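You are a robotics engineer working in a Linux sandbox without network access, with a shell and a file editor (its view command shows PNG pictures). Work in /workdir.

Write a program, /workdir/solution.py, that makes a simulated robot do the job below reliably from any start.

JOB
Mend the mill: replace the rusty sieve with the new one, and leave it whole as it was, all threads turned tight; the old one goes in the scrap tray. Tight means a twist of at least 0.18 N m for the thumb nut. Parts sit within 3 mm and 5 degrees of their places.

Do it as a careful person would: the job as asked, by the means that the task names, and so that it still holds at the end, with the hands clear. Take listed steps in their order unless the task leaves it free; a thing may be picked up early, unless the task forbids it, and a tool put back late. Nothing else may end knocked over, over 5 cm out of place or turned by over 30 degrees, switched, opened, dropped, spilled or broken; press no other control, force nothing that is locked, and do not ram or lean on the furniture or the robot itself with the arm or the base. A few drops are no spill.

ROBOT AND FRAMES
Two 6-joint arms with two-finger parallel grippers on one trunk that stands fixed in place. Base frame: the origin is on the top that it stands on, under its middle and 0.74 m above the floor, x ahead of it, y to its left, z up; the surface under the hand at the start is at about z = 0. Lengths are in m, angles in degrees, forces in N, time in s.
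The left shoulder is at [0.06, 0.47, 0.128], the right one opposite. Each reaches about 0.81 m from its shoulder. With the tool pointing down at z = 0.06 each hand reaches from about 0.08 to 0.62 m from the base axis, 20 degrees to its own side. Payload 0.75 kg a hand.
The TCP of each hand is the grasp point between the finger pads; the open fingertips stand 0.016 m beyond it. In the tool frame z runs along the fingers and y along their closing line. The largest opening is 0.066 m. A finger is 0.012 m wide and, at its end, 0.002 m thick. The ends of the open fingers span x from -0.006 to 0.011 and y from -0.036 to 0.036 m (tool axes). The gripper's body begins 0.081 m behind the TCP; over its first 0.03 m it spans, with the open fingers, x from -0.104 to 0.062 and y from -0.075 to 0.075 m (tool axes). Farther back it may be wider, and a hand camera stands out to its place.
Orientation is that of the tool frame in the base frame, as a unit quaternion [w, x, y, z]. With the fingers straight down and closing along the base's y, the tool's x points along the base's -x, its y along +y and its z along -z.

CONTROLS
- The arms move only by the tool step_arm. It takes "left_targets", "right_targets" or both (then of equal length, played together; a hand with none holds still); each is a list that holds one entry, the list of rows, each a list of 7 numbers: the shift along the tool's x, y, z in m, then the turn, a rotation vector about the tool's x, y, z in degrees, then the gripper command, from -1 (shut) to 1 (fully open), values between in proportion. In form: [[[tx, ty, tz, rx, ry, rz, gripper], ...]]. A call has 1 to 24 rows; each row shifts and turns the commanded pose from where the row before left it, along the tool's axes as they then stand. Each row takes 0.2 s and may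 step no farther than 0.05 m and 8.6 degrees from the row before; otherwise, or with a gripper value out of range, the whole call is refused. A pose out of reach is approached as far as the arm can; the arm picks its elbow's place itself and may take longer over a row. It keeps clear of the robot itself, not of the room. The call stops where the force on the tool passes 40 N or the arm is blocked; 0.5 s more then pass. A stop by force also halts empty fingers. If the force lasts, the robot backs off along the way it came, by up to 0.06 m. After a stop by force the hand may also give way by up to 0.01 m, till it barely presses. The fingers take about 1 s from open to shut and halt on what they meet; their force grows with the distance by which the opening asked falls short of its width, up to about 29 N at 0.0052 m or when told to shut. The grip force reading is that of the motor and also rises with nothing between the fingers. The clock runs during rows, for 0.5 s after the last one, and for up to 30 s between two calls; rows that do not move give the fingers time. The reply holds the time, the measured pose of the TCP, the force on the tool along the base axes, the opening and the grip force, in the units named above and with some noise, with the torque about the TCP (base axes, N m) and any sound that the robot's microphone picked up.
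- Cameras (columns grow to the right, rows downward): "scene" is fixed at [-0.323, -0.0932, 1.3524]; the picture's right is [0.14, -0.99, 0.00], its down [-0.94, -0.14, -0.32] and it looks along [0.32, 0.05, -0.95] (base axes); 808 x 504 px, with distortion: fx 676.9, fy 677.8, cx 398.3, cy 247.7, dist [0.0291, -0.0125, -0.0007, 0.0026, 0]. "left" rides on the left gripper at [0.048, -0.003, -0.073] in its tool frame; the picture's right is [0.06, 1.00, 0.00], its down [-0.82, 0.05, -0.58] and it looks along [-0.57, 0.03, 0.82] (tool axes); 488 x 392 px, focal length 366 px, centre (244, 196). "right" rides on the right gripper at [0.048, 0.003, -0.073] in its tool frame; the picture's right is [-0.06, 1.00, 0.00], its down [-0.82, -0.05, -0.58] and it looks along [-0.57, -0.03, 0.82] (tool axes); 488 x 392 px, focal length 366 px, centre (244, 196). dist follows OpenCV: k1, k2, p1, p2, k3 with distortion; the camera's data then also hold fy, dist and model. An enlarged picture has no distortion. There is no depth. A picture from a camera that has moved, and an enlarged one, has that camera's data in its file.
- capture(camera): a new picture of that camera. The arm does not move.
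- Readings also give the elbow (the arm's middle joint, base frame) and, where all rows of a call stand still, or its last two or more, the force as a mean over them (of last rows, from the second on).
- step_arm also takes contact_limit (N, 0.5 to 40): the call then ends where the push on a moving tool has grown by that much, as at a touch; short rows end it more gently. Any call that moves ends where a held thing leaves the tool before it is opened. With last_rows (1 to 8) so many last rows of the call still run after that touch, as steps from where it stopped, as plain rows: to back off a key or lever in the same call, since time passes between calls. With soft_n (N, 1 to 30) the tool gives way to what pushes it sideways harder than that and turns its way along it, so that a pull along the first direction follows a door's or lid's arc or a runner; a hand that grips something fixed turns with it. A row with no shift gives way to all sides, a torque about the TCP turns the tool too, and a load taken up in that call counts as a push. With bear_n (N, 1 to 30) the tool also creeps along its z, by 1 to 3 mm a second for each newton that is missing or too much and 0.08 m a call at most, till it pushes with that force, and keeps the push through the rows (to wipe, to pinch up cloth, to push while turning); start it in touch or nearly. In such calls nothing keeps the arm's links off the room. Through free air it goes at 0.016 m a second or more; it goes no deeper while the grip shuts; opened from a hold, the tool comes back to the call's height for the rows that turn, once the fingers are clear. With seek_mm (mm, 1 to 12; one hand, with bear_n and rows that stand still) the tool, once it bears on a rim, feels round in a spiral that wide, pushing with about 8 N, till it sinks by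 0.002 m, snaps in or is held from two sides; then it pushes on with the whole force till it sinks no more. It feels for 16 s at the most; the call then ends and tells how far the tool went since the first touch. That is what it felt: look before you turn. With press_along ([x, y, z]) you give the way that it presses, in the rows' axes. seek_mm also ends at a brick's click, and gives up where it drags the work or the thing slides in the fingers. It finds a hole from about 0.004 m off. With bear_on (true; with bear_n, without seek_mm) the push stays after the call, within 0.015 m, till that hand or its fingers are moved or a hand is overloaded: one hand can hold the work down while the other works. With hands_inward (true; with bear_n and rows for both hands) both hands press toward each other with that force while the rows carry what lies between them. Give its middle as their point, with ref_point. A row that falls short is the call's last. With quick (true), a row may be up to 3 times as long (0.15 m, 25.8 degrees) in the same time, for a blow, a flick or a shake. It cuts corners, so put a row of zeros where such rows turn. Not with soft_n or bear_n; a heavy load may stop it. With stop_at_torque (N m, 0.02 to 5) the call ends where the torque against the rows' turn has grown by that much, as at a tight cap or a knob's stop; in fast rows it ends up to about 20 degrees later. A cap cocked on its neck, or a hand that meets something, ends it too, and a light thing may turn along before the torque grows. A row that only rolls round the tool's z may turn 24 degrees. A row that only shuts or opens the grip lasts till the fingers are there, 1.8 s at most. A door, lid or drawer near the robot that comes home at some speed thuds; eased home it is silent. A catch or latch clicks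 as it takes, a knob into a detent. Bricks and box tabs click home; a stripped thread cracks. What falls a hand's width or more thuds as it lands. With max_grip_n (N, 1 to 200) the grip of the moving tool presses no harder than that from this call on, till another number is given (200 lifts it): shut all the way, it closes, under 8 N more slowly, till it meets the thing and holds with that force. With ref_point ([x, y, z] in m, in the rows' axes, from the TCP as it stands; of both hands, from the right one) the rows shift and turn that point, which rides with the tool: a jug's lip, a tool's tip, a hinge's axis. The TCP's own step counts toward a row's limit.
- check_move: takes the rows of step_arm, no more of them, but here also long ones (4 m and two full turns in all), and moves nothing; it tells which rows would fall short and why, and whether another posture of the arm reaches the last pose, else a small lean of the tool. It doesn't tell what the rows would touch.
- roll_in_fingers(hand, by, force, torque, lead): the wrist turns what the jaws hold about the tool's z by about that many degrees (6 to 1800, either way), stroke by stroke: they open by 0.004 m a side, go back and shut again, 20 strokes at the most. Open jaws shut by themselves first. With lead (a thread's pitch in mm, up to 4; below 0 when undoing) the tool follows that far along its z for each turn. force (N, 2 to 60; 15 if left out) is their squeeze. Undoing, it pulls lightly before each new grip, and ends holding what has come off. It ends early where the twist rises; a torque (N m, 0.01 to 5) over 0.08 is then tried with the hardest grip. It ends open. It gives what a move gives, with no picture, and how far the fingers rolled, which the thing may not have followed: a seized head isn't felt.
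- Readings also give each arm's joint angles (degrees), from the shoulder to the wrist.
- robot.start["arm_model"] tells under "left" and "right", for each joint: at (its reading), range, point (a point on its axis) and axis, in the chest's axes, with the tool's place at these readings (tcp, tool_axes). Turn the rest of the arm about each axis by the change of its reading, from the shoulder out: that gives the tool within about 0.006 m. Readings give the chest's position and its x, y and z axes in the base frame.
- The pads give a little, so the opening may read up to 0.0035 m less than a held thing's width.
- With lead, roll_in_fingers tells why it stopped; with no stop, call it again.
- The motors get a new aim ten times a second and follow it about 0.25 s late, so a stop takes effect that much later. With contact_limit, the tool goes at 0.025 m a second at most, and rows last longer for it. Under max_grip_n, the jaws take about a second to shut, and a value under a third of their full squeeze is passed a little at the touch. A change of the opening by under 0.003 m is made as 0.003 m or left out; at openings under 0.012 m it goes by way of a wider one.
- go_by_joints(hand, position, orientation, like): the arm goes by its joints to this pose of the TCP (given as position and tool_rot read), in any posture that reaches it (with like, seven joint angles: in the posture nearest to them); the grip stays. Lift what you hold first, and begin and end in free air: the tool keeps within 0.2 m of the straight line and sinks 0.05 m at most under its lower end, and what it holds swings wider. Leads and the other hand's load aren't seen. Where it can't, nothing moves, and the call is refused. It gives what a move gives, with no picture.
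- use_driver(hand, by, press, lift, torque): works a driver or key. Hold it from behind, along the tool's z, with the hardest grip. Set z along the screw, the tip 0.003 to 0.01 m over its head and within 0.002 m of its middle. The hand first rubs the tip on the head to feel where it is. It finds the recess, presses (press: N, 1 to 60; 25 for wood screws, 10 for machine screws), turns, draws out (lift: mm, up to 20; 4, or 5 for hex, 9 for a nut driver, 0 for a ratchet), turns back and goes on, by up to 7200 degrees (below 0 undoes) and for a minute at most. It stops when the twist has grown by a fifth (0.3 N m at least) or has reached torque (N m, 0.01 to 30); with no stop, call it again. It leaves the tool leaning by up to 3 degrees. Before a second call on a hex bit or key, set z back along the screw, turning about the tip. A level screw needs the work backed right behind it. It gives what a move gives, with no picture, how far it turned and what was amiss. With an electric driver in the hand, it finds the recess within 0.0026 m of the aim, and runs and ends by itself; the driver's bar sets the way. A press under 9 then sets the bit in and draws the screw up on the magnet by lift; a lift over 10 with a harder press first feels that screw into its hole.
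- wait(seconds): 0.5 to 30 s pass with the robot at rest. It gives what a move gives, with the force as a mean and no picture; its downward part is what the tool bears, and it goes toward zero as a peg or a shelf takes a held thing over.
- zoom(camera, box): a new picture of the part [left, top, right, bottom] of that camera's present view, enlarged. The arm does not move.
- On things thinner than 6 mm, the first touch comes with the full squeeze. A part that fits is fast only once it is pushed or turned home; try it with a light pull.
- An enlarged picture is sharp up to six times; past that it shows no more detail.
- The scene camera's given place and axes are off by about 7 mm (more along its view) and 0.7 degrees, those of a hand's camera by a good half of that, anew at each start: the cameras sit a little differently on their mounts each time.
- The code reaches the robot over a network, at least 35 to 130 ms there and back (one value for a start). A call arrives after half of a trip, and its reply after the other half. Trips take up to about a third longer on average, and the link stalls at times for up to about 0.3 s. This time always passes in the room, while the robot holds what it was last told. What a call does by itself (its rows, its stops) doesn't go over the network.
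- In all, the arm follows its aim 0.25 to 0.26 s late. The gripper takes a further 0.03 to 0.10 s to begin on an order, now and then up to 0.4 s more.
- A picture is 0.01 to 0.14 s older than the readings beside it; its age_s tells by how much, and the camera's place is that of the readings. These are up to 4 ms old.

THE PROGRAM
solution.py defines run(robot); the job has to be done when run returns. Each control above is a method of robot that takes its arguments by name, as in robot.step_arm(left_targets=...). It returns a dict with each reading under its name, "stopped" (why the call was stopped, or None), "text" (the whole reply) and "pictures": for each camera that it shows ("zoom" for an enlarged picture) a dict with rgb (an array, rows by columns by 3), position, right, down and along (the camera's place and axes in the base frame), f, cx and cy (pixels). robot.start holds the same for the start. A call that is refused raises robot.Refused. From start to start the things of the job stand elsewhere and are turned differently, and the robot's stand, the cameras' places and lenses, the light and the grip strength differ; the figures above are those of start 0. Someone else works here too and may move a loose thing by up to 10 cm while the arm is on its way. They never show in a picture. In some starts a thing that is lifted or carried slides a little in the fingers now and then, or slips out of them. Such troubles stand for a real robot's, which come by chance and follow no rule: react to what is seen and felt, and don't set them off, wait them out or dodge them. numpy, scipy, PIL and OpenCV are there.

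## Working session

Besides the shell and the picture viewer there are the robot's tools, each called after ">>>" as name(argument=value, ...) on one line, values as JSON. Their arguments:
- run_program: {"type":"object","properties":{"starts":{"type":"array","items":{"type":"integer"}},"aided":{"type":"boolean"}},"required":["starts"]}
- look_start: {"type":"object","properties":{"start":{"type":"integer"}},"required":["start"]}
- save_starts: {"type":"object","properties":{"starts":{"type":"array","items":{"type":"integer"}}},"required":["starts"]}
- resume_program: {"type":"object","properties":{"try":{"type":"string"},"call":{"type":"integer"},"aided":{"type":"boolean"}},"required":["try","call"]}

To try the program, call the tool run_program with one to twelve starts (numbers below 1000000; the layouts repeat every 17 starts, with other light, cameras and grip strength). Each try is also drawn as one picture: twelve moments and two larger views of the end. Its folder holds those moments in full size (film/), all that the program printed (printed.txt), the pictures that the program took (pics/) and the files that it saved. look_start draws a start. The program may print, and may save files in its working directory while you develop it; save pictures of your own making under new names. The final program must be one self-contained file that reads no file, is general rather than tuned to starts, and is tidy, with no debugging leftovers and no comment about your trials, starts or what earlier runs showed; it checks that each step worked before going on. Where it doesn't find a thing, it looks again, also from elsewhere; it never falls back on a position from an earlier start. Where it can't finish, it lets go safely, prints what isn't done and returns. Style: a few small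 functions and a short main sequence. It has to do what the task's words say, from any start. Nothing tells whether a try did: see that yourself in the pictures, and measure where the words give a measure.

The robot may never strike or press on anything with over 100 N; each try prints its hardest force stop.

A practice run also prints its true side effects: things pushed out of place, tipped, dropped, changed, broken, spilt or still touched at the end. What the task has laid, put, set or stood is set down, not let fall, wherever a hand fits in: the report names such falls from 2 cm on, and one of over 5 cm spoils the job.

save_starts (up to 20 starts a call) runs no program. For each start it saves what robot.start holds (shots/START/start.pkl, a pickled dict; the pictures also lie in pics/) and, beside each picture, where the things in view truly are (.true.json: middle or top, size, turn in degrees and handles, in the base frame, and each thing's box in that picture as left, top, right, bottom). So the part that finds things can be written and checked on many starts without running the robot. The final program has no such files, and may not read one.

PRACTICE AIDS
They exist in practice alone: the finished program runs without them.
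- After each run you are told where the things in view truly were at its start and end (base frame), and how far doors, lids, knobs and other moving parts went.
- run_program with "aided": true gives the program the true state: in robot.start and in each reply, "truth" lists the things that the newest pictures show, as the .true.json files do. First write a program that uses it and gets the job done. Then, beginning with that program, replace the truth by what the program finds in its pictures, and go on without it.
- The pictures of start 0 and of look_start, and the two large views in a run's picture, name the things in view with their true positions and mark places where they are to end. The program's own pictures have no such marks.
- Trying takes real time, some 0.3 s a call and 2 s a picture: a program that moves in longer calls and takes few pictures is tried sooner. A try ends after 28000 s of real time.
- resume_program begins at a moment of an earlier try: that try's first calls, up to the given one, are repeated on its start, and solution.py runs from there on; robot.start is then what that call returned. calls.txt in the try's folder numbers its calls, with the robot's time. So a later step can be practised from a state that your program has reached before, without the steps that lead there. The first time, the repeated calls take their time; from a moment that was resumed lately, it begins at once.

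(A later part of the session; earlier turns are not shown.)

```bash
cd /workdir && cat src/e_steps.py
```

```text
# ---------------------------------------------------------------- finding things

ASTRAY, ON_TABLE, ON_POST, FITTED = range(4)
BY_THE_MILL = 0.16  # within this distance of the post, the bowl is in the hand's way
SURVEY_POSES = [(0, 0, 0.1, 0.22), (0, 15, 0.13, 0.19), (0, 0, 0.06, 0.19), (0, 0, 0.03, 0.17),
                (45, 0, 0.08, 0.2), (85, 0, 0.05, 0.19)]


class Bench:
    """The two arms and what is known of the things on the table."""

    def __init__(self, robot):
        self.robot = robot
        self.arms = [Arm(robot, name) for name in ("left", "right")]
        self.fitter, self.carrier = self.arms  # the arm at the mill and that at the tray
        self.places = {}
        self.states = {part: ON_TABLE if part is NEW_SIEVE else ON_POST for part in BODIES}
        self.threaded = True  # whether the nut may hold on to the post
        self.tray_slid = False
        self.scene_error = np.zeros(3)
        self.ground = self.room = None  # points of the table and the free space round each, low and high
        self.handle = self.knob_home = None  # bearings of the mill's handle and the crank's knob

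    def nearest(self, place):
        return min(self.fitter, self.carrier, key=lambda arm: span(place - arm.shoulder))

    def arm_for(self, part, place):
        usual = self.carrier if part in SIEVES else self.fitter
        return usual if span(place - usual.shoulder) < 0.51 else self.nearest(place)

    def is_mounted(self, thing):
        return self.states.get(thing) in (ON_POST, FITTED)

    def room_at(self, place):
        return [room.flat[span(self.ground - place).argmin()] for room in self.room]

    def is_cramped(self, arm, place):
        """Whether the upright hand would meet something tall that stands beyond this place."""
        beyond = place + 0.03 * unit(place - arm.shoulder)
        return bool(self.room) and place[0] > AISLE and self.room_at(beyond)[1] < 0.055

    def draw_back(self, arm, hand):
        """A place for the hand on the way to this one that is clear of what stands beyond the aisle."""
        while hand[0] > AISLE and max(self.room_at(hand)) < 0.08:
            hand = hand + 0.01 * unit((arm.shoulder - hand) * FLAT)
        return hand

    def can_search(self, arm, thing, place):
        """Whether the arm reaches a place to which the thing may have come: near by, or on bare table."""
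        is_near = any(span(place - self.places.get(known, place)) < 0.12 for known in (thing, MILL, TRAY))
        was_bare = not self.room or self.room_at(place)[0] > 0.012
        return (is_near or was_bare) and span(place - arm.shoulder) < REACH and off_robot(place, 0.02)

    def scene(self, corners):
        """The scene camera's picture of this part of the table."""
        wide = self.robot.start["pictures"]["scene"]
        points = np.array([[x, y, z] for x in corners[:, 0] for y in corners[:, 1] for z in (0, 0.1)])
        pixels = np.clip(View(wide).project(points), 0, wide["rgb"].shape[1::-1]).astype(int)
        box = pixels.min(axis=0).tolist() + pixels.max(axis=0).tolist()
        view = View(self.robot.zoom(camera="scene", box=box)["pictures"]["zoom"], table_tone(wide))
        view.eye = view.eye - self.scene_error
        return view

    def outlooks(self, place=None):
        """Pictures of the table: the scene camera's, near a place first, then those of the hands."""
        tiles = [square(np.array([0.2, y]), 0.3) for y in (0, -0.35, 0.35)]
        for corners in tiles if place is None else [square(place, 0.22)] + tiles:
            self.clear()
            yield self.scene(corners)
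        for arm in dict.fromkeys([self.carrier, self.fitter]):
            for heading in arm.compass():
                self.clear(but=arm)
                yield arm.look_toward(heading)

    def clear(self, but=None):
        for arm in self.arms:
            if arm is not but:
                arm.rest()


def sightings(bench, thing):
    """Where a thing may be: where it was last, then wherever a picture shows its like."""
    last = bench.places.get(thing)
    if last is not None:
        yield last * FLAT
    for view in bench.outlooks(last):
        fit = find_in(view, thing, 0.0)
        if fit:
            yield (fit.place + thing.face * fit.axes[:, 2]) * FLAT
    raise Failed(f"the {thing.name} was not found")


def look_at(arm, thing, place, far=False):
    """Look for a thing near a place, from high up or from near by."""
    height = 0.28 if far else 0.14 + 1.4 * thing.radius
    back = 0.108 if far else thing.radius + 0.25 * height - 0.048
    heading = arm.heading_for(place, back)
    arm.travel(place * FLAT - back * toward(heading) + (thing.face + height - 0.073) * UP, heading, 0)
    arm.jaws(0.066)
    return find_in(arm.look(), thing, arm.table, square(place, 0.13 + thing.radius))


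def locate(bench, arm, thing):
    """Find a thing from high up and then measure it from near by."""
    for guess in sightings(bench, thing):
        if not bench.can_search(arm, thing, guess):
            continue
        bench.clear(but=arm)
        fit = look_at(arm, thing, guess, far=True)
        if fit and (thing.radius < 0.08 or span(fit.place - guess) > 0.03):
            guess = fit.place
            fit = look_at(arm, thing, guess, far=bench.is_cramped(arm, guess))
        if fit and span(fit.place - guess) < 0.03:
            bench.places[thing] = fit.place + thing.face * (fit.axes[:, 2] - UP)
            return bench.places[thing]


def survey_pose(arm, mill, swing, lean, back, level):
    """The mill as the hand sees it when swung that far round from the arm's own direction."""
    ahead = bearing(mill - arm.shoulder)
    heading = np.clip(ahead + swing * arm.side, -90, 90)
    hand = mill - back * toward(heading) + level * UP
    arm.travel(hand - max(span(hand - arm.shoulder) - 0.52, 0) * toward(ahead), heading, lean)
    view = arm.look()
    return best_of([fit_thing(view, MILL, mill, rise=0.005, lean=3),
                    find_in(view, MILL, mill[2], square(mill, 0.2))])


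def survey(bench, arm):
    """Fit the arm's offsets so that all views show the mill level and in one place."""
    arm.offsets, arm.surveyed = np.zeros(8), False
    place = locate(bench, arm, MILL) * FLAT
    terms = [np.diag(1 / np.r_[np.radians([1, 1, 1.5, 2.5, 2.5, 2.5, 0.4, 0.4]), np.inf, np.inf, 0.002])]
    values = [np.zeros(11)]
    for pose in SURVEY_POSES + [(155, 0, 0.04, 0.2)] * (arm is bench.fitter):
        fit = survey_pose(arm, place, *pose)
        if fit.quality < 0.62:
            continue
        top = fit.place + 0.07 * fit.axes[:, 2]
        slopes = np.c_[arm.jacobian(), np.r_[np.zeros((3, 2)), arm.axes[:, :2]]]
        shifts = slopes[:3] + np.cross(slopes[3:].T, top - arm.place).T
        terms += [np.c_[shifts, -np.eye(3)] / 0.0006, np.c_[slopes[3:5], np.zeros((2, 3))] / 0.003,
                  np.c_[slopes[:3], np.zeros((3, 3))] / 0.02]
        values += [(shifts @ arm.offsets - top + 0.07 * UP) / 0.0006,
                   (slopes[3:5] @ arm.offsets + np.cross(fit.axes[:, 2], UP)[:2]) / 0.003, np.zeros(3)]
        answer = np.linalg.lstsq(np.vstack(terms), np.concatenate(values), rcond=None)[0]
        arm.offsets, place = answer[:8], answer[8:]
    if len(terms) < 12 or np.std(np.vstack(terms) @ answer - np.concatenate(values)) > 1.8:
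        raise Failed(f"the {arm.name} camera's views of the mill disagree")
    arm.surveyed, arm.table, bench.places[MILL] = True, place[2], place


def mill_stands(bench, arm):
    """Whether the mill under the hand stands as it did; if enough shows, it is measured anew."""
    fit = fit_thing(arm.look_past(), MILL, bench.places[MILL] * FLAT + arm.table * UP, rise=0.002, lean=0.3)
    if fit.seen > 0.1 and (fit.quality < 0.35 or fit.place[2] > arm.table + 0.006):
        return False
    if fit.seen > 0.2:
        bench.places[MILL] = fit.place + MILL.face * (fit.axes[:, 2] - UP)
    return True


def fit_part(view, part, foot, rise=0.003):
    """The best fit of a part that stands near this place; the nut may be cocked."""
    fit = fit_thing(view, part, foot, rise=rise)
    if part is not NUT or fit.quality > 0.7:
        return fit
    cocked = best_of(fit_thing(view, part, foot + 0.002 * toward(way), turn(7 * toward(way + 90)), 0.003, 3)
                     for way in range(0, 360, 60))
    cocked = fit_thing(view, part, cocked.place, cocked.axes, 0.003, 5)
    return cocked if cocked.quality > 0.75 else fit


def stands_at(arm, part, foot, play=0.0045, faintness=0.0):
    """Whether the hand's camera sees the part standing at this place."""
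    view = arm.look()
    fit = fit_part(view, part, foot)
    return (fit.quality > part.quality - faintness and (abs(fit.place - foot) < play * (1 + FLAT)).all()
            and view.share(part.colour, fit.place + part.face * UP, 0.7 * part.radius) > 0.4)


def handle_bearing(bench):
    """Which way the mill's handle points."""
    mill = bench.places[MILL]
    for view in bench.outlooks(mill):
        fit = find_in(view, MILL, 0.0, square(mill, 0.2)) or Fit(mill, np.eye(3), 0.0, 0.0)
        handle = red_bearing(view, fit.place + HANDLE_LEVEL * fit.axes[:, 2], 0.17, 0.001)
        if handle is not None:
            return handle
    raise Failed("the mill's handle was not found")


def knob_bearing(arm, foot):
    """Which way the knob of the crank at this place points."""
    heading = arm.heading_for(foot, 0.1)
    for back in (0.11, 0.06, 0.16):
        arm.travel(foot - back * toward(heading) + 0.24 * UP, heading, 0)
        arm.jaws(0.066)
        knob = red_bearing(arm.look(), foot + 0.08 * UP, 0.07, 0.00036)
        if knob is not None:
            return knob
    raise Failed("the crank's knob is not in view")


def map_room(bench):
    """See where the table is bare, with nothing over it."""
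    cell, free = 0.005, [False, False]
    for view in bench.outlooks():
        for k, (level, colour) in enumerate([(0.0, is_table), (0.1, is_ground)]):
            points, tones, clear = view.plan(WORKSPACE, level, cell)
            free[k] = free[k] | np.pad((clear & colour(*cv2.split(tones)))[2:-2, 2:-2], 2)
    bench.ground = points * FLAT
    bench.room = [cell * cv2.distanceTransform(cv2.medianBlur(np.uint8(f), 3), cv2.DIST_L2, 5) for f in free]


def free_spot(bench, arm, part, distance=0.0, reserved=()):
    """A bare place for a part: in easy reach, apart from other things, about that far from the mill."""
    def size(thing):
        return 0.082 if thing is CRANK else thing.radius

    ground, (low, high), mill = bench.ground, bench.room, bench.places[MILL]
    handle = toward(bench.handle) * np.clip((ground - mill) @ toward(bench.handle), 0, HANDLE_END)[..., None]
    high = np.min([high, span(ground - mill) - MILL.radius, span(ground - mill - handle) - 0.012], axis=0)
    loose = [(other, place) for other, place in bench.places.items() if not bench.is_mounted(other)]
    for other, place in [*loose, *reserved]:
        if other is not part:
            low = np.minimum(low, span(ground - place) - size(other))
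    spare = np.min([low - max(size(part), 0.05), (high - 0.082) / 2,
                    0.13 - abs(span(ground - arm.shoulder) - 0.35), ground[..., 0] - 0.08], axis=0)
    spare[(ground[..., 0] > AISLE - 0.005) & (bench.room[1] < 0.09)] = -1
    merit = np.minimum(spare, 0.022) - 0.04 * abs(span(ground - mill) - distance)
    best = np.unravel_index(merit.argmax(), merit.shape)
    home = bench.places.get(TRAY if part is OLD_SIEVE and arm is bench.carrier else part, mill)
    if spare[best] < 0 and span(home - mill) > BY_THE_MILL and not bench.is_cramped(arm, home):
        return home * FLAT + arm.table * UP
    if spare[best] < -0.02:
        raise Failed(f"there is no room for the {part.name}")
    return ground[best] + arm.table * UP


# ---------------------------------------------------------------- handling parts

def rest_level(part):
    """How high the part's foot is when it lies loose on the post."""
    return POST_TOP - 0.0015 if part is NUT else part.seat


def grip_place(part, foot, heading):
    """Where the tool has to be to hold a part in the middle of the pads; the nut, on its axis."""
    return foot + (part.top - part.depth + FINGERTIP) * UP + (part is not NUT) * 0.0025 * toward(heading)


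def grip(arm, part):
    arm.jaws(0)
    if abs(arm.width + 0.0015 - part.width) > 0.003:
        raise Failed(f"the fingers missed the {part.name}")


def let_go(arm):
    arm.held = None
    arm.relax()
    arm.jaws(arm.width + 0.019)
    arm.rise(0.025)


def take_hold(bench, arm, part, foot, heading):
    """Look at a standing part once more from just above it, and grip it."""
    arm.jaws(part.width + 0.018)
    arm.travel(grip_place(part, foot, heading) + 0.03 * UP, heading)
    fit = fit_part(arm.look(), part, foot, rise=0.001)
    if fit.quality < part.quality - part.faintness:
        raise Failed(f"the {part.name} is not where it was")
    bench.places[part] = fit.place
    arm.settle(grip_place(part, fit.place, heading), attitude(heading, arm.lean))
    grip(arm, part)


def crank_heading(bench, arm, foot, knob):
    """A heading that keeps the fingers off the crank's rod and lets the fitter turn the knob home."""
    if arm is not bench.fitter:
        headings = wrap(knob + np.array([0, 40, -40, 130, -130]))
        return headings[abs(headings - arm.heading_for(foot)).argmin()]
    heading = knob + np.clip(bench.knob_home, *arm.headings(bench.places[MILL])) - bench.knob_home
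    return np.clip(wrap(heading if abs(wrap(heading)) < 100 else heading + 180), *arm.headings(foot))


def pick(bench, arm, part):
    """Find a part, on the post or on the table, grip it and lift it clear."""
    mounted, bench.states[part] = bench.is_mounted(part), ASTRAY
    if mounted and part is NUT and bench.threaded:
        unscrew(bench, arm)
    foot = locate(bench, arm, MILL) + rest_level(part) * UP if mounted else locate(bench, arm, part)
    heading, yaw = arm.heading_for(foot), 0
    if part is CRANK:
        yaw = knob_bearing(arm, foot)
        heading = crank_heading(bench, arm, foot, yaw)
    elif not mounted and bench.is_cramped(arm, foot):
        raise Failed(f"there is no room for the hand over the {part.name}")
    take_hold(bench, arm, part, foot, heading)
    low, axes = arm.place, arm.axes
    arm.held, arm.held_width = part, arm.width
    arm.held_place, arm.held_axes = axes.T @ (bench.places[part] - low) * [1, 0, 1], axes.T @ turn(yaw * UP)
    arm.rise(0.012 + mounted * (POST_TOP - rest_level(part)))
    bench.threaded = mounted and not mill_stands(bench, arm)
    if bench.threaded:
        arm.sink(low, axes)
        let_go(arm)
        raise Failed(f"the mill comes up with the {part.name}")


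def check_hold(arm):
    """Measure how the part sits in the fingers; it may have slid down in them."""
    part, view = arm.held, arm.look()
    foot, axes = arm.place + arm.axes @ arm.held_place, arm.axes @ arm.held_axes
    fits = [fit_thing(view, part, foot - slide * UP, axes, rise=0.003, lean=4) for slide in (0, 0.005, 0.01)]
< truncated lines 316-414 >
...       levels.append(meet_nut(bench, arm, first, levels[-1]))
        is_high = levels[-1] > POST_TOP - 0.004
        if is_high and len(levels) > 4 and levels[-1] - levels[-4] < 0.0009:
            bench.threaded = False
            arm.rise(0.025)
            return
        stroke(arm, work)
    raise Failed("the thumb nut does not come off")


def turn_home(arm, last):
    """Turn the nut right, bearing on it so that the mill stays put; tell whether it got tight."""
    arm.bear(0.011)
    arm.roll(arm.heading - last, step=12, stop_at_torque=0.15)
    for _ in range(int((arm.heading - last) / 4)):
        arm.bear(0.013)
        arm.roll(4)
        if arm.twist > TIGHT:
            return True
    return False


def tighten(bench, arm):
    """Screw down the nut that the hand has set on the post."""
    arm.held, bench.threaded, levels = None, True, [rest_level(NUT)]
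    last, first = arm.headings(bench.places[MILL])
    while not stroke(arm, lambda: turn_home(arm, last)):
        levels.append(meet_nut(bench, arm, first, levels[-1]))
        if len(levels) > 5 and levels[-1] > levels[-6] - 0.001:
            raise Failed("the thumb nut does not take the thread")
    arm.rise(0.025)


# ---------------------------------------------------------------- mishaps

def landing_places(bench, part):
    """Where a part may have fallen: where it was last, in the mill, or where its colour shows."""
    last = bench.places.get(part, bench.places[MILL])
    yield from (last, bench.places[MILL])
    for view in bench.outlooks(last):
        yield from (fit.place for fit in [find_in(view, part, 0.0)] if fit)
        for patch in silhouettes(view, BODIES[part], 0.04, WORKSPACE):
            middle = patch.mean(axis=0)
            if view.share(is_ground, middle, span(patch - middle).max() + 0.008) > 0.3:
                yield middle


def measure_fallen(bench, arm, body, place, distance, least):
    """The middle and the axis of a body that lies near this place, from four sides; or None."""
    choices = []
    for heading in np.linspace(*arm.headings(place), 4):
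        axes = attitude(heading)
        hand = place - axes @ (arm.camera + distance * unit(arm.camera_axes[:, 2] + 0.4 * UP))
        arm.travel(bench.draw_back(arm, hand * FLAT) + max(hand[2], CLEAR_LEVEL + 0.02) * UP, heading, 0)
        view = arm.look()
        found = silhouettes(view, body, place[2], square(place, 0.16))
        found.sort(key=lambda patch: span(patch.mean(axis=0) - place))
        choices.append([touching_planes(view, patch) for patch in found[:2]] + [np.zeros((0, 5))])
    fits = [fit_body(planes, body) for planes in map(np.vstack, product(*choices)) if len(planes) > 24]
    touches, middle, axis = max(fits, key=lambda fit: fit[0], default=(0, place, UP))
    gap = middle[2] - arm.table + min(level * axis[2] - radius * span(axis) for radius, level in body.profile)
    if touches < least or not -0.015 < gap < 0.09 + body.level or not off_robot(middle, 0.02):
        return None
    return middle - (gap < 0.008) * gap * UP, axis


def tray_wall(bench, arm, place):
    """Of a tray's wall that fingers at this place might pinch: the way out, and how far out the place is."""
    is_near = span(place - bench.places[TRAY]) < 0.16 and place[2] < arm.table + 0.035
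    tray = is_near and look_at(arm, TRAY, bench.places[TRAY], far=True)
    if not tray:
        return None
    way = max((*tray.axes.T[:2], *-tray.axes.T[:2]), key=lambda way: way @ (place - tray.place))
    gap = way @ (place - tray.place) - TRAY.radius
    return (way, gap) if -0.034 < gap < 0.028 else None


def slide_tray(bench, arm, way):
    """Slide the tray a little way under the fingertips."""
    goal = locate(bench, arm, TRAY) + (TRAY_FLOOR + FINGERTIP) * UP
    arm.jaws(0.03)
    arm.travel(goal + 0.04 * UP, arm.heading_for(goal), 0)
    arm.sink(goal, arm.axes, beyond=0.005)
    arm.bear(0.012)
    arm.shift(way, step=0.005)
    bench.tray_slid = True
    let_go(arm)


def approach(bench, arm, part, middle, axis, wall):
    """The heading and the lean with which to grip a fallen part, and the part's own lean then."""
    aside = (middle - bench.places[MILL]) * FLAT
    outward = 25 if bench.is_cramped(arm, middle) else arm.lean_for(middle, CLEAR_LEVEL + BODIES[part].level)
    way = aside if span(axis) < 0.2 or (part in (NUT, COLLAR) and span(aside) < 0.135) else axis
    if wall and part is not CRANK:
        way = wall[0]
    heading = wrap(2 * bearing(way)) / 2 if outward < 5 else arm.heading_for(middle)
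    heading = np.clip(heading, *arm.headings(middle))
    slant = np.degrees(np.arctan2(-axis @ toward(heading), axis[2]))
    most = (20 if span(aside) < BY_THE_MILL else 36) * (span(middle - arm.shoulder) > 0.24)
    if outward >= 5:
        return heading, outward, slant
    if span(aside) < 0.135 and middle[2] < arm.table + 0.025:
        return heading, -19 * unit(aside) @ toward(heading), slant  # in under the bowl's rim
    return heading, np.clip(slant, -most, most), slant


def stand_up(bench, arm, part, middle, axis, wall):
    """Grip a fallen part across its axis, swing it upright and stand it on the table."""
    body, spot = BODIES[part], free_spot(bench, arm, part, 0.35)
    heading, lean, slant = approach(bench, arm, part, middle, axis, wall)
    last_lean = np.clip(lean - slant, -body.swing, body.swing)
    pinch, axes = np.array([0.0025, 0, FINGERTIP - body.depth]), attitude(heading, lean)
    arm.jaws(part.width + 0.018)
    arm.travel(middle - axes @ pinch + 0.06 * UP, heading, lean)
    arm.sink(middle - axes @ pinch, axes)
    arm.relax()
    arm.jaws(0)
    if arm.width < 0.008:
        raise Failed(f"the fingers missed the {part.name}")
    if wall and arm.width > 2 * max(body.profile)[0]:
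        raise Failed(f"the fingers caught the tray with the {part.name}")
    arm.held, arm.held_width = part, arm.width
    arm.held_place = pinch - body.level * attitude(0, last_lean)[2]
    arm.rise(0.03)
    for place in (middle, spot):
        arm.move(place * FLAT + (CLEAR_LEVEL + body.level) * UP, axes)
    set_down(bench, arm, spot, last_lean)


def find_pose(bench, arm, part, place):
    """The middle and the axis of a part that stands or lies near this place; or None."""
    body, mill = BODIES[part], bench.places[MILL]
    bench.clear(but=arm)
    fit = span(place - mill) > 0.05 and look_at(arm, part, place, far=True)
    if fit and bench.can_search(arm, part, fit.place):
        is_hemmed_in = span(fit.place - mill) < BY_THE_MILL or bench.is_cramped(arm, fit.place)
        second = look_at(arm, part, fit.place, far=is_hemmed_in) or fit
        foot = (second if span(second.place - fit.place) < 0.02 else fit).place * FLAT + arm.table * UP
        if part is NUT and stands_at(arm, BOSS, foot, play=0.0065):
            return foot + (part.top - body.level) * UP, -UP
        if stands_at(arm, part, foot, play=0.0065):
            return foot + body.level * UP, UP
    pose = measure_fallen(bench, arm, body, place * FLAT + 0.05 * UP, 0.33, 30)
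    least = 27 if pose and span(pose[0] - mill) < BY_THE_MILL else 48
    return pose and measure_fallen(bench, arm, body, pose[0], 0.22, least)


def salvage(bench, arm, part, middle, axis):
    """Note that a stray part stands free on the table, or go a step toward that."""
    is_by_mill = span(middle - bench.places[MILL]) < BY_THE_MILL
    wall = part not in SIEVES and tray_wall(bench, arm, middle)
    if axis[2] == 1 and (part is CRANK or not (is_by_mill or wall or bench.is_cramped(arm, middle))):
        bench.places[part], bench.states[part] = middle * FLAT, ON_TABLE
    elif is_by_mill and bench.is_mounted(CRANK):
        take_apart(bench)
    elif wall and wall[1] > 0 and part is CRANK and not bench.tray_slid:
        slide_tray(bench, arm, (wall[1] - 0.04) * wall[0])
    else:
        stand_up(bench, arm, part, middle, axis, wall)


def retrieve(bench, part):
    """Look for a part that has gone astray, and salvage it."""
    mill, visited = locate(bench, bench.fitter, MILL), []
    if stands_at(bench.fitter, part, mill + rest_level(part) * UP, play=0.013):
        bench.states[part] = ON_POST
        return
    for place in landing_places(bench, part):
        arm = bench.arm_for(part, place)
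        if not bench.can_search(arm, part, place) or any(span(place - other) < 0.04 for other in visited):
            continue
        visited.append(place)
        pose = find_pose(bench, arm, part, place)
        if pose and bench.arm_for(part, pose[0]) is not arm:
            arm = bench.arm_for(part, pose[0])
            pose = find_pose(bench, arm, part, pose[0]) or pose
        if pose:
            salvage(bench, arm, part, *pose)
            return
    if not bench.is_mounted(CRANK):
        raise Failed(f"the {part.name} was not found")
    take_apart(bench)  # the part may lie under the paddles


def back_off(bench):
    """Set down whatever a hand holds, and take the hands away."""
    for arm in bench.arms:
        if arm.held:
            arm.rise(0.05)
            set_down(bench, arm, free_spot(bench, arm, arm.held), arm.lean)
        elif arm.place[2] < CLEAR_LEVEL - 0.025:
            let_go(arm)
    bench.clear()


def recover(bench):
    """After a mishap, see to it that each part is on the post or stands on the table."""
    back_off(bench)
    for _ in range(6):
        strays = [part for part, state in bench.states.items() if state == ASTRAY]
        if not strays:
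            return
        retrieve(bench, strays[0])
    raise Failed(f"the {strays[0].name} cannot be stood up")


# ---------------------------------------------------------------- the job

def get_ready(bench):
    """Find the things, and learn how the arms and their cameras truly stand."""
    bench.clear()
    for arm in bench.arms:
        retries = (arm.look_toward(heading) and arm.find_camera() for heading in arm.compass())
        if not (arm.find_camera() or any(retries)):
            raise Failed(f"the {arm.name} camera does not see the fingers")
    for thing in (TRAY, MILL):
        bench.places[thing] = next(sightings(bench, thing))
    rough = bench.places[MILL]
    bench.fitter, bench.carrier = bench.nearest(rough), bench.nearest(bench.places[TRAY])
    if bench.carrier is not bench.fitter:
        survey(bench, bench.carrier)
        bench.carrier.lean = min(bench.carrier.lean_for(bench.places[MILL], CLEAR_LEVEL), 17.0)
    survey(bench, bench.fitter)
    bench.scene_error += rough - bench.places[MILL] * FLAT
    bench.knob_home = knob_bearing(bench.fitter, bench.places[MILL] + CRANK.seat * UP)
    bench.handle = handle_bearing(bench)
    locate(bench, bench.carrier, NEW_SIEVE)
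    map_room(bench)


def take_apart(bench):
    arm, spots = bench.fitter, []
    for part in filter(bench.is_mounted, (CRANK, COLLAR, NUT)):
        spots.insert(0, (part, free_spot(bench, arm, part, reserved=spots)))
    for part, spot in spots:
        pick(bench, arm, part)
        set_down(bench, arm, spot, arm.lean)
        if not (stands_at(arm, part, spot) or look_at(arm, part, spot)):
            raise Failed(f"the {part.name} does not stand where it was set down")
        bench.states[part] = ON_TABLE


def check_seat(bench, arm, part, level):
    """Make sure that a part is on the post with its foot that high, and tell where."""
    seat = bench.places[MILL] * FLAT + (arm.table + level) * UP
    if not stands_at(arm, part, seat, faintness=part.faintness):
        raise Failed(f"the {part.name} does not sit in its place")
    return seat


def put_on(bench, part):
    """Fetch a part with the arm that reaches it, and leave it on the post."""
    arm = bench.arm_for(part, bench.places[part])
    mill = locate(bench, arm, MILL)
    heading = arm.heading_for(mill)
    if part in SIEVES:
        arm.travel(grip_place(part, mill + (POST_TOP + 0.02) * UP, heading), heading)
        mill_stands(bench, arm)  # measured now, as the sieve will hide it
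    pick(bench, arm, part)
    slip_on(bench, arm, heading)
    let_go(arm)
    check_seat(bench, arm, part, rest_level(part))
    bench.states[part] = ON_POST


def pass_to(bench, arm, part):
    """Bring a part within this arm's reach; the hands pass it on by way of the post."""
    if not bench.is_mounted(part) and bench.arm_for(part, bench.places[part]) is not arm:
        put_on(bench, part)


def scrap_sieve(bench):
    arm = bench.carrier
    pass_to(bench, arm, OLD_SIEVE)
    tray = locate(bench, arm, TRAY)
    pick(bench, arm, OLD_SIEVE)
    set_down(bench, arm, tray + TRAY_FLOOR * UP, arm.lean)
    if span(locate(bench, arm, OLD_SIEVE) - locate(bench, arm, TRAY)) > 0.02:
        raise Failed("the rusty sieve is not in the tray")
    bench.states[OLD_SIEVE] = ON_TABLE


def fit_crank(bench, crank):
    """Seat the crank with its knob pointing as it did at first."""
    arm = bench.fitter
    pass_to(bench, arm, crank)
    handle = handle_bearing(bench)
    bench.knob_home, bench.handle = wrap(bench.knob_home + handle - bench.handle), handle
    mill = locate(bench, arm, MILL)
    pick(bench, arm, crank)
    knob = bearing(attitude(0) @ arm.held_axes[:, 0])
    heading = np.clip(wrap(bench.knob_home - knob), *arm.headings(mill) + [-5, 5])
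    slip_on(bench, arm, heading)
    let_go(arm)
    aim_crank(bench, arm, check_seat(bench, arm, crank, crank.seat), heading)


def fit_nut(bench, nut):
    arm = bench.fitter
    pass_to(bench, arm, nut)
    mill = locate(bench, arm, MILL)
    pick(bench, arm, nut)
    slip_on(bench, arm, arm.headings(mill)[1])
    tighten(bench, arm)
    check_seat(bench, arm, nut, nut.seat)


def put_together(bench):
    for part, fit in ((NEW_SIEVE, put_on), (CRANK, fit_crank), (COLLAR, put_on), (NUT, fit_nut)):
        if bench.states[part] != FITTED:
            fit(bench, part)
            bench.states[part] = FITTED


def attempt(bench, *steps):
    """Do the steps, and tell whether they worked."""
    try:
        for step in steps:
            step(bench)
    except (Failed, bench.robot.Refused) as mishap:
        print(f"Mishap: {mishap}.")
        return False
    return True


STEPS = [
    ("find the things", get_ready),
    ("take off the thumb nut, the collar and the crank", take_apart),
    ("put the rusty sieve in the scrap tray", scrap_sieve),
    ("put the mill together with the new sieve and tighten the nut", put_together),
]


def persist(bench, step):
    """Do a step, if need be again after clearing up a mishap; tell whether it worked."""
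    return attempt(bench, step) or any(attempt(bench, recover, step) for _ in range(12))


def run(robot):
    bench, undone = Bench(robot), []
    for name, step in STEPS:
        if undone or not persist(bench, step):
            undone.append(name)
    if not any(attempt(bench, back_off) for _ in range(3)):
        undone.append("take the hands away")
    print(f"Not done: {'; '.join(undone)}." if undone else "The mill is mended.")
```

```bash
cd /workdir && sed -n 310,420p src/e_steps.py
```

```text
def check_hold(arm):
    """Measure how the part sits in the fingers; it may have slid down in them."""
    part, view = arm.held, arm.look()
    foot, axes = arm.place + arm.axes @ arm.held_place, arm.axes @ arm.held_axes
    fits = [fit_thing(view, part, foot - slide * UP, axes, rise=0.003, lean=4) for slide in (0, 0.005, 0.01)]
    fit = fits[0] if fits[0].quality > 0.7 else best_of(fits)
    if fit.quality < part.quality or tilt(fit.axes.T @ axes) > (3 if part is NUT else 5):
        raise Failed(f"the {part.name} has shifted in the fingers")
    face = fit.place + part.face * fit.axes[:, 2]
    arm.held_place = arm.axes.T @ (face - arm.place) - part.face * arm.held_axes[:, 2]


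def set_down(bench, arm, foot, lean):
    """Stand the held part on a level place. A hand that leans far does so toward the table's end."""
    part = arm.held
    heading = arm.heading_for(foot) if abs(lean) < 20 else -90 * arm.side * np.sign(lean)
    axes = attitude(heading, lean)
    goal = foot - axes @ arm.held_place
    arm.travel(goal + 0.06 * UP, heading, lean)
    bench.places[part] = foot
    arm.sink(goal, axes, beyond=0.005)
    let_go(arm)


def slip_on(bench, arm, heading):
    """Lower the held part over the post till it sits."""
    part, axes = arm.held, attitude(heading, arm.lean)
    arm.travel(bench.places[MILL] - axes @ arm.held_place + (POST_TOP + 0.03) * UP, heading)
    check_hold(arm)
    if not mill_stands(bench, arm):
        raise Failed("the mill is not where it was")
    entry = POST_TOP - part.hollow
    for count in range(12):
        goal = bench.places[MILL] - axes @ arm.held_place + 0.001 * np.sqrt(count) * toward(137.5 * count)
        arm.settle(goal + (entry + 0.004) * UP, axes)
        arm.sink(goal + (entry - 0.004) * UP, axes)
        if arm.push < 15:
            arm.sink(goal + rest_level(part) * UP, axes, beyond=0.004)
        if abs(arm.place[2] - goal[2] - rest_level(part)) < 0.004:
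            return
        arm.rise(goal[2] + entry + 0.01 - arm.place[2])
        check_hold(arm)
    raise Failed(f"the {part.name} does not go down the post")


def aim_crank(bench, arm, foot, heading):
    """Turn the crank on the post till its knob points as it did at first."""
    for _ in range(3):
        error = wrap(knob_bearing(arm, foot) - bench.knob_home)
        if abs(error) < 2.5:
            return
        take_hold(bench, arm, CRANK, foot, heading)
        arm.roll(error)
        heading = arm.heading
        let_go(arm)


# ---------------------------------------------------------------- the nut

TIGHT = 0.38  # N m as read, which includes the wrist's friction


def meet_nut(bench, arm, heading, level):
    """Bring the open fingers round the nut, which is about that high; tell how high it is."""
    if abs(arm.heading - heading) > 10 or span(arm.place - bench.places[MILL]) > 0.01:
        mill = locate(bench, arm, MILL)
        arm.jaws(NUT.width + 0.014)
        arm.travel(grip_place(NUT, mill + level * UP, heading) + 0.03 * UP, heading)
    nut = fit_part(arm.look(), NUT, bench.places[MILL] + level * UP)
    if nut.quality < NUT.quality:
        raise Failed("the thumb nut is not on the post")
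    if tilt(nut.axes) > 4 and nut.place[2] > bench.places[MILL][2] + NUT.seat + 0.004:
        bench.threaded = False
        raise Failed("the thumb nut sits cocked on the post")
    top = nut.place + NUT.top * nut.axes[:, 2]
    bench.places[MILL] = top * FLAT + bench.places[MILL] * UP
    goal = grip_place(NUT, top - NUT.top * UP, heading)
    if span(goal - arm.place) > 0.0013 or abs(goal[2] - arm.place[2]) > 0.003:
        arm.settle(goal, attitude(heading))
        arm.relax()
    return top[2] - NUT.top - bench.places[MILL][2]


def stroke(arm, work):
    """Grip the nut, do the work on it, open and roll back."""
    start = arm.heading
    grip(arm, NUT)
    outcome = work()
    arm.relax()
    arm.jaws(NUT.width + 0.014)
    arm.roll(arm.heading - start)
    return outcome


def unscrew(bench, arm):
    """Turn the nut left till it is at the post's end and rises no more."""
    def work():
        arm.bear(0.009)
        arm.roll(arm.heading - last, stop_at_torque=0.15 if is_high else 2)

    levels = [NUT.seat + 0.003]
    first, last = arm.headings(bench.places[MILL])
    for _ in range(26):
        levels.append(meet_nut(bench, arm, first, levels[-1]))
        is_high = levels[-1] > POST_TOP - 0.004
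        if is_high and len(levels) > 4 and levels[-1] - levels[-4] < 0.0009:
            bench.threaded = False
            arm.rise(0.025)
            return
        stroke(arm, work)
```

```bash
cd /workdir && cat src/d_arm.py src/c_things.py
```

```text
# ---------------------------------------------------------------- arms

CLEAR_LEVEL = 0.185  # at this height the hand and its load pass over the mill
FINGERTIP = 0.016
REACH = 0.7
AISLE = 0.3  # up to this far ahead, the hands cross the table without meeting tall things


def finger_corners(width, side):
    """The end of a finger as the hand's camera sees it, in the tool frame."""
    corners = np.array([[0.0121, 0.0104, -0.004], [0.0087, 0, FINGERTIP],
                        [-0.0018, 0, FINGERTIP], [-0.0089, 0.0019, -0.004]])
    return (corners + [0, width / 2, 0]) * [1, side, 1]


class Arm:
    """One arm, with three poses: as commanded (aim), as read, and as it truly is."""

    def __init__(self, robot, name):
        self.robot, self.name = robot, name
        self.model = robot.start["arm_model"][name]
        self.shoulder = np.add(self.model["point"][1], robot.start["chest position"]) * FLAT
        self.side = np.sign(self.shoulder[1])
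        self.offsets = np.zeros(8)  # radians: of the joints, and of the camera about the tool's x and y
        self.surveyed, self.table = False, 0.0
        self.grip, self.lean = 1.0, 0.0
        self.held = self.held_width = None
        self.held_place = self.held_axes = None  # the held part's pose in the tool frame
        self.note(robot.start)
        self.aim_place, self.aim_axes = self.place, self.axes
        picture = robot.start["pictures"][name]
        view, self.table_tones = View(picture), [table_tone(picture)]
        self.camera_axes = self.axes.T @ view.axes
        self.camera = self.camera_given = self.axes.T @ (view.eye - self.place)

    def note(self, reply):
        def read(key):
            return np.array(reply[f"{self.name}_{key}"])

        self.width, self.joints = read("gripper_width"), read("joint angles")
        self.load = np.r_[read("contact_force"), read("ft_torque")]
        self.push, self.twist = self.load[2], self.load[5]
        self.read_place = read("position")
        self.read_axes = Rotation.from_quat(np.roll(read("tool_rot"), -1)).as_matrix()

    def jacobian(self):
        """The tool's shift and turn for each radian of each joint."""
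        frame, origin, axes, points = np.eye(3), np.zeros(3), [], []
        for k, (low, high) in enumerate(self.model["range"]):
            if low < high:
                axis, point = np.array(self.model["axis"][k]), np.array(self.model["point"][k])
                axes.append(frame @ axis)
                points.append(frame @ point + origin)
                frame = frame @ turn(axis * (self.joints[k] - self.model["at"][k]))
                origin = points[-1] - frame @ point
        levers = frame @ self.model["tcp"] + origin - np.array(points)
        return np.hstack([np.cross(axes, levers), axes]).T

    @property
    def place(self):
        return self.read_place + self.jacobian()[:3] @ self.offsets[:6]

    @property
    def axes(self):
        return turn(np.degrees(self.jacobian()[3:] @ self.offsets[:6])) @ self.read_axes

    @property
    def heading(self):
        return bearing(-self.axes[:, 0])

    def play(self, rows, **limits):
        """Run rows of shifts and turns; tell why they were stopped, or None."""
        for first in range(0, len(rows), 24):
            batch = [[*map(float, row), self.grip] for row in rows[first:first + 24]]
            reply = self.robot.step_arm(**{f"{self.name}_targets": [batch]}, **limits)
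            self.note(reply)
            if reply["stopped"]:
                self.aim_place, self.aim_axes = self.read_place, self.read_axes
            else:
                for row in batch:
                    self.aim_place = self.aim_place + self.aim_axes @ row[:3]
                    self.aim_axes = self.aim_axes @ turn(row[3:6])
            if self.held and self.width < self.held_width - 0.006:
                lost, self.held = self.held, None
                raise Failed(f"the {lost.name} slipped from the fingers")
            if reply["stopped"]:
                return reply["stopped"]
        return None

    def shift(self, way, spin=(0, 0, 0), step=0.03):
        """Shift and turn the aim, along and about the base axes."""
        spin = self.aim_axes.T @ spin
        count = int(np.ceil(max(np.linalg.norm(way) / step, np.linalg.norm(spin) / 8.5, 1)))
        return self.play([np.r_[(self.aim_axes @ turn(spin * k / count)).T @ way, spin] / count
                          for k in range(count)])

    def joint_turns(self, way, spin):
        return np.linalg.lstsq(self.jacobian(), np.r_[way, np.radians(spin)], rcond=0.005)[0]

    def turns_to(self, place, axes):
        return self.joint_turns(place - self.read_place, turn_of(axes @ self.read_axes.T))

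    def friction(self):
        """How far the aim of each joint has to lead before the joint follows."""
        return np.radians([0.15, 2.5 * span(self.read_place - self.shoulder), 0.43, 0.19, 0.25, 0.2])

    def reckon_aim(self, old_place, old_axes, most):
        """Correct the record of the aim: a joint that has turned freely trails it by its friction."""
        went, friction = -self.turns_to(old_place, old_axes), self.friction()
        lead = np.clip(self.turns_to(self.aim_place, self.aim_axes), -most * friction, most * friction)
        turned = abs(went) > 0.004 + 0.25 * np.linalg.norm(self.read_place - old_place)
        gap = self.jacobian() @ np.where(turned, np.sign(went) * friction, lead)
        self.aim_place = self.read_place + gap[:3]
        self.aim_axes = turn(np.degrees(gap[3:])) @ self.read_axes

    def move(self, place, axes):
        """Go straight to about this pose through free air."""
        for _ in range(2):
            way = place - self.place + self.read_place - self.aim_place
            spin = turn_of(self.read_axes @ self.axes.T @ axes @ self.aim_axes.T)
            before = self.read_place, self.read_axes
            if self.shift(way, spin):
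                raise Failed(f"the {self.name} arm met something")
            self.reckon_aim(*before, most=1)
            askew = np.linalg.norm(turn_of(axes.T @ self.axes))
            if np.linalg.norm(place - self.place) < 0.015 and askew < 2.5:
                return

    def travel(self, place, heading, lean=None):
        """Go up, across and down to this pose. The hand turns by way of the front."""
        lean = self.lean if lean is None else lean
        if self.place[2] < CLEAR_LEVEL - 0.025:
            self.move(self.place * FLAT + CLEAR_LEVEL * UP, self.axes)
        above = place * FLAT + max(place[2], CLEAR_LEVEL) * UP
        for end in (self.place, above) if abs(above[1] - self.place[1]) > 0.15 else ():
            if end[0] > AISLE + 0.04:
                self.move(np.r_[AISLE, end[1:]], attitude(self.heading_for(end), lean))
        if abs(heading - self.heading) > 150:
            self.move((self.place + above) / 2, attitude((heading + self.heading) / 2, lean))
        self.move(above, attitude(heading, lean))
        if self.place[0] < min(above[0] - 0.05, 0):  # the robot's mast is in the way
            self.move(self.shoulder / 2 + above * UP, self.axes)
            self.move(above, attitude(heading, lean))
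        if place[2] < CLEAR_LEVEL:
            self.move(place, attitude(heading, lean))

    def rest(self):
        place = self.shoulder + [0.22, 0, 0.22]
        if np.linalg.norm(place - self.place) > 0.03:
            self.travel(place, -40 * self.side, 0)

    def bear(self, depth):
        """Aim this far below the tool; beyond the joints' friction, a millimetre is a newton."""
        self.shift((self.read_place[2] - self.aim_place[2] - depth) * UP)

    def relax(self):
        self.shift(self.read_place - self.aim_place, turn_of(self.read_axes @ self.aim_axes.T))

    def creep(self, goal, axes, rise):
        """A step up or down that steers toward the goal and allows for the joints' friction."""
        way = np.clip(0.8 * (goal - self.place) * FLAT, -0.004, 0.004) + rise * UP
        spin = turn_of(axes @ self.axes.T)
        turns = self.joint_turns(way, spin - np.clip(spin, -0.6, 0.6))
        lead = np.sign(turns) * self.turns_to(self.aim_place, self.aim_axes)
        slack = np.clip(0.7 * self.friction() - lead, 0, 1.5 * abs(turns))
        step = self.jacobian() @ (turns + np.sign(turns) * slack)
        before = self.read_place, self.read_axes
        stopped = self.shift(step[:3], np.degrees(step[3:]), step=0.005)
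        if self.push < 10:
            self.reckon_aim(*before, most=3)
        return stopped

    def rise(self, height):
        """Go straight up."""
        goal, axes = self.place + height * UP, self.axes
        for _ in range(20):
            left = goal[2] - self.place[2]
            if left < 0.003:
                return
            if self.creep(goal, axes, min(left + 0.001, 0.012)):
                break
        raise Failed(f"the {self.name} arm is held back")

    def sink(self, goal, axes, beyond=0.0):
        """Go down to the goal in ever shorter steps, and that far beyond it, or till a touch."""
        for _ in range(30):
            level = self.place[2]
            left = level - goal[2]
            if left + beyond < 0.0008:
                return
            step = min(np.clip(left / 2, 0.002, 0.012), left + beyond)
            if self.creep(goal, axes, -step) or (self.push > 15 and level - self.place[2] < 0.4 * step):
                return

    def settle(self, goal, axes):
        """Come down exactly to a goal in free air, with a new run-up if need be."""
        for play in (0.0011, 0.0013, 0.0016, 0.002):
            self.sink(goal, axes)
            if span(goal - self.place) < play and abs(goal[2] - self.place[2]) < 1.6 * play:
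                return
            if self.push > 15:
                break
            self.rise(0.02)
        raise Failed(f"the {self.name} hand does not get to its place")

    def jaws(self, width):
        grip = float(np.clip(width / 0.033 - 1, -1, 1))
        if grip != self.grip:
            self.grip = grip
            self.play([np.zeros(6)])

    def roll(self, angle, step=22.5, **limits):
        """Roll about the fingers; above zero is clockwise as seen from above."""
        count = int(np.ceil(abs(angle) / step))
        return self.play([[0, 0, 0, 0, 0, angle / count]] * count, **limits)

    def look(self, masked=True):
        """A picture from the hand's camera, less the fingers."""
        picture = self.robot.capture(camera=self.name)["pictures"][self.name]
        if not self.surveyed:
            self.table_tones.append(table_tone(picture))
        view = View(picture, np.median(self.table_tones, axis=0))
        self.read_axes = Rotation.from_matrix(view.axes @ self.camera_axes.T).as_matrix()
        self.read_place = view.eye - self.read_axes @ self.camera_given
        place, axes = self.place, self.axes @ turn(np.degrees([*self.offsets[6:], 0]))
        view.eye, view.axes = place + axes @ self.camera, axes @ self.camera_axes
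        view.surveyed = self.surveyed
        for side in (-1, 1) if masked else ():
            upper, tip, heel, lower = view.project(place + finger_corners(self.width, side) @ axes.T)
            upper, lower = tip + 4 * (upper - tip), heel + 4 * (lower - heel)
            view.hide([upper, tip, heel, lower, [upper[0], lower[1]]])
        return view

    def look_past(self):
        """A picture less the fingers and what they hold."""
        view = self.look()
        if self.held:
            body = np.vstack([circle(self.held.girth, level) for level in (0, self.held.face)])[:, :3]
            view.hide(view.project(self.place + (self.held_place + body @ self.held_axes.T) @ self.axes.T))
        return view

    def find_camera(self):
        """Correct the camera's place on the hand by where it sees the fingertips."""
        outline = []
        for side, kind in ((-1, DARKER), (1, LIGHTER)):
            corners = finger_corners(self.width, side)
            outline += [line(start, end, kind) for start, end in zip(corners, corners[1:])]
        view, slack = self.look(masked=False), np.array([0.004, 0.004, 0.004, 0.2, 0.2, 0.4])
        nudges = np.array(list(product((0, -0.006, 0.006), repeat=3))) * [1, 1, 2] @ view.axes.T
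        fit = best_of(fit_outline(view, np.vstack(outline), place, self.axes, slack, (30, 20, 10, 5, 3, 2))
                      for place in self.place + nudges)
        if fit.quality > 0.8:
            tips = np.array([0.003, 0, FINGERTIP])
            self.camera = self.camera + tips - self.axes.T @ (fit.place + fit.axes @ tips - self.place)
        return fit.quality > 0.8

    def compass(self):
        """Headings in which the camera sees all the table that this arm reaches."""
        return np.arange(-105, 50, 25) * self.side

    def look_toward(self, heading):
        self.travel(self.shoulder + 0.22 * toward(heading) + 0.3 * UP, heading, -12)
        self.jaws(0.066)
        return self.look()

    def headings(self, place):
        """The least and the greatest heading that the hand can have at a place."""
        return np.clip(bearing(place - self.shoulder) + np.array([-155, 155]), -90, 90)

    def lean_for(self, place, level):
        """How far the fingers have to lean outward to get that high over a place."""
        return float(np.clip(200 * (span(place - self.shoulder) - 0.5) + 160 * (level - CLEAR_LEVEL), 0, 25))

    def heading_for(self, place, back=0.0):
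        """The easiest heading with which the hand, that far short of a place, clears the robot."""
        def cost(heading):
            hand = place - back * toward(heading)
            nose = hand + 0.1 * toward(heading)
            return (abs(heading - bearing(place - self.shoulder)) / 3000 + max(0.14 - span(nose), 0)
                    + max(0.21 - span(hand - self.shoulder), 0))

        return min(range(-90, 91, 5), key=cost)


# ---------------------------------------------------------------- things

def is_table(grey, yellow, red):
    return (yellow > 0.22) & (yellow < 0.62) & (red > -0.06) & (red < 0.2) & (grey > 70)


def is_steel(grey, yellow, red):
    return (yellow < 0.25) & (abs(red) < 0.13) & (grey > 80)


def is_brass(grey, yellow, red):
    return (yellow + red > 0.72) & (red < 0.5 * yellow)


def is_rust(grey, yellow, red):
    return (red > 0.18) & (red < 0.65) & (red > 0.6 * yellow)


def is_black(grey, yellow, red):
    return (grey < 100) & (yellow < 0.2) & (abs(red) < 0.12)


def is_blue(grey, yellow, red):
    return (red < -0.09) & (yellow < 0.05)


def is_red(grey, yellow, red):
    return red > 0.45 + 0.7 * np.maximum(yellow, 0)


def is_ground(grey, yellow, red):
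    return is_table(grey, yellow, red) | is_blue(grey, yellow, red)


def morph(image, operation, size):
    disc = cv2.getStructuringElement(cv2.MORPH_ELLIPSE, (size, size))
    return cv2.morphologyEx(np.float32(image), operation, disc)


def perforated(colour):
    """A test for sheet of this colour with small holes in it, on a plan with millimetre cells."""
    def test(grey, yellow, red):
        dips = morph(np.log(grey + 1) + red, cv2.MORPH_BLACKHAT, 9)
        dips = dips > np.maximum(0.17, 0.4 * morph(dips, cv2.MORPH_DILATE, 5))
        _, labels, boxes, _ = cv2.connectedComponentsWithStats(np.uint8(dips))
        holes = ((boxes[:, 2:4].max(axis=1) < 9) & (boxes[:, 4] > 2))[labels]
        holes &= cv2.blur(np.float32(colour(grey, yellow, red)), (9, 9)) > 0.4
        return morph(holes, cv2.MORPH_CLOSE, 19) > 0

    return test


def is_knurled(grey, yellow, red):
    """A test for a lump that is dark on the ground, or black and ribbed, on a plan with millimetre cells."""
    ground = morph(grey * is_table(grey, yellow, red), cv2.MORPH_CLOSE, 45)
    ribbed = morph(np.log(grey + 1) + red, cv2.MORPH_GRADIENT, 3) > 0.1
    black = (grey < 42) | (ribbed & (grey < 120) & (yellow < 0.15) & (red < 0.12))
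    black = morph(morph(cv2.medianBlur(np.uint8(black), 5), cv2.MORPH_CLOSE, 11), cv2.MORPH_OPEN, 13)
    return (black > 0) | (morph((grey < 0.62 * ground) & (red < 0.2), cv2.MORPH_OPEN, 5) > 0)


def is_polished(grey, yellow, red):
    """A test for brass with its highlights and reflections, on a plan with millimetre cells."""
    brass = is_brass(grey, yellow, red) | ((yellow > 0.55) & (yellow + red > 1.05))
    return morph(morph(brass, cv2.MORPH_OPEN, 3), cv2.MORPH_CLOSE, 13) > 0


def is_bowl(grey, yellow, red):
    return ((yellow < 0.27) & (red > -0.07) & (grey > 60)) | is_rust(grey, yellow, red)


@dataclass(frozen=True, eq=False)
class Thing:
    """A round thing. It is found by its face, a level disc, and gripped below its top."""
    name: str
    colour: Callable
    radius: float
    face: float
    outline: np.ndarray = None
    width: float = 0.0
    top: float = 0.0
    depth: float = 0.0
    seat: float = 0.0  # height of its foot in the mill
    hollow: float = 0.0  # how far the post goes in before it meets the bore
    apart: float = 0.5  # share of the ground that shows round its face
    yaws: tuple = (0,)
    quality: float = 0.5  # of a fit that counts as the thing
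    faintness: float = 0.0  # how much less will do where it is known to be
    girth: float = 0.057  # radius of its widest round part


def hub(radius, level):
    return np.vstack([circle(radius, level, count=64), circle(0.0055, level, count=24)])


def sieve(name, colour):
    outline = np.vstack([circle(0.0563, 0.004, count=240), hub(0.0105, 0.0245)])
    return Thing(name, colour, 0.0563, 0.004, outline, width=0.021, top=0.024, depth=0.014,
                 seat=0.036, quality=0.55)


POST_TOP, TRAY_FLOOR = 0.091, 0.004
HANDLE_LEVEL, HANDLE_END = 0.075, 0.21
MILL = Thing("mill", is_bowl, 0.0962, 0.084,
             np.vstack([circle(0.0962, 0.084, count=120), circle(0.0904, 0.0842, count=120),
                        circle(0.0588, 0.0361, DARKER)]), quality=0.45)
TRAY = Thing("scrap tray", is_blue, 0.081, 0.02)
NUT = Thing("thumb nut", is_black, 0.016, 0.019, circle(0.01605, 0.019, count=144, lobes=0.00057),
            width=0.0315, top=0.019, depth=0.014, seat=0.082, yaws=(0, 10, 20), quality=0.6, girth=0.017)
BOSS = Thing("underside of the nut", is_black, 0.01, 0.016, circle(0.01, 0.016), quality=0.7)
COLLAR = Thing("brass collar", is_brass, 0.012, 0.012, hub(0.01195, 0.012),
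               width=0.024, top=0.012, depth=0.008, seat=0.070, girth=0.013)
CRANK = Thing("crank", is_steel, 0.016, 0.032, hub(0.016, 0.032), width=0.032, top=0.032, depth=0.009,
              seat=0.038, hollow=0.022, apart=0.15, quality=0.62, faintness=0.14, girth=0.03)
OLD_SIEVE = sieve("rusty sieve", is_rust)
NEW_SIEVE = sieve("new sieve", is_steel)
SIEVES = OLD_SIEVE, NEW_SIEVE


@dataclass
class Body:
    """The round piece of a part by which it is found and gripped when it has fallen."""
    colour: Callable
    area: float  # as seen from most sides
    level: float  # height of its gripped middle over the part's foot
    profile: list  # radii, each with its height over that middle
    depth: float = 0.005  # how far past the middle the fingertips go
    swing: float = 40  # how far the hand may lean to stand the part up
    one_way_up: bool = False


KNOB = [(0.0058, -0.0227), (0.0092, -0.0154), (0.0109, 0.0042), (0.0075, 0.013)]
BODIES = {
    CRANK: Body(is_red, 0.0005, 0.084, KNOB, depth=0.008, swing=10, one_way_up=True),
    NUT: Body(is_knurled, 0.0008, 0.012, [(0.01, -0.012), (0.016, -0.006), (0.016, 0.007)], one_way_up=True),
    COLLAR: Body(is_polished, 0.00045, 0.006, [(0.012, -0.006), (0.012, 0.006)], depth=0.0035),
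    OLD_SIEVE: Body(perforated(is_rust), 0.006, 0.017, [(0.0461, -0.013)]),
    NEW_SIEVE: Body(perforated(is_steel), 0.006, 0.017, [(0.0461, -0.013)]),
}
```

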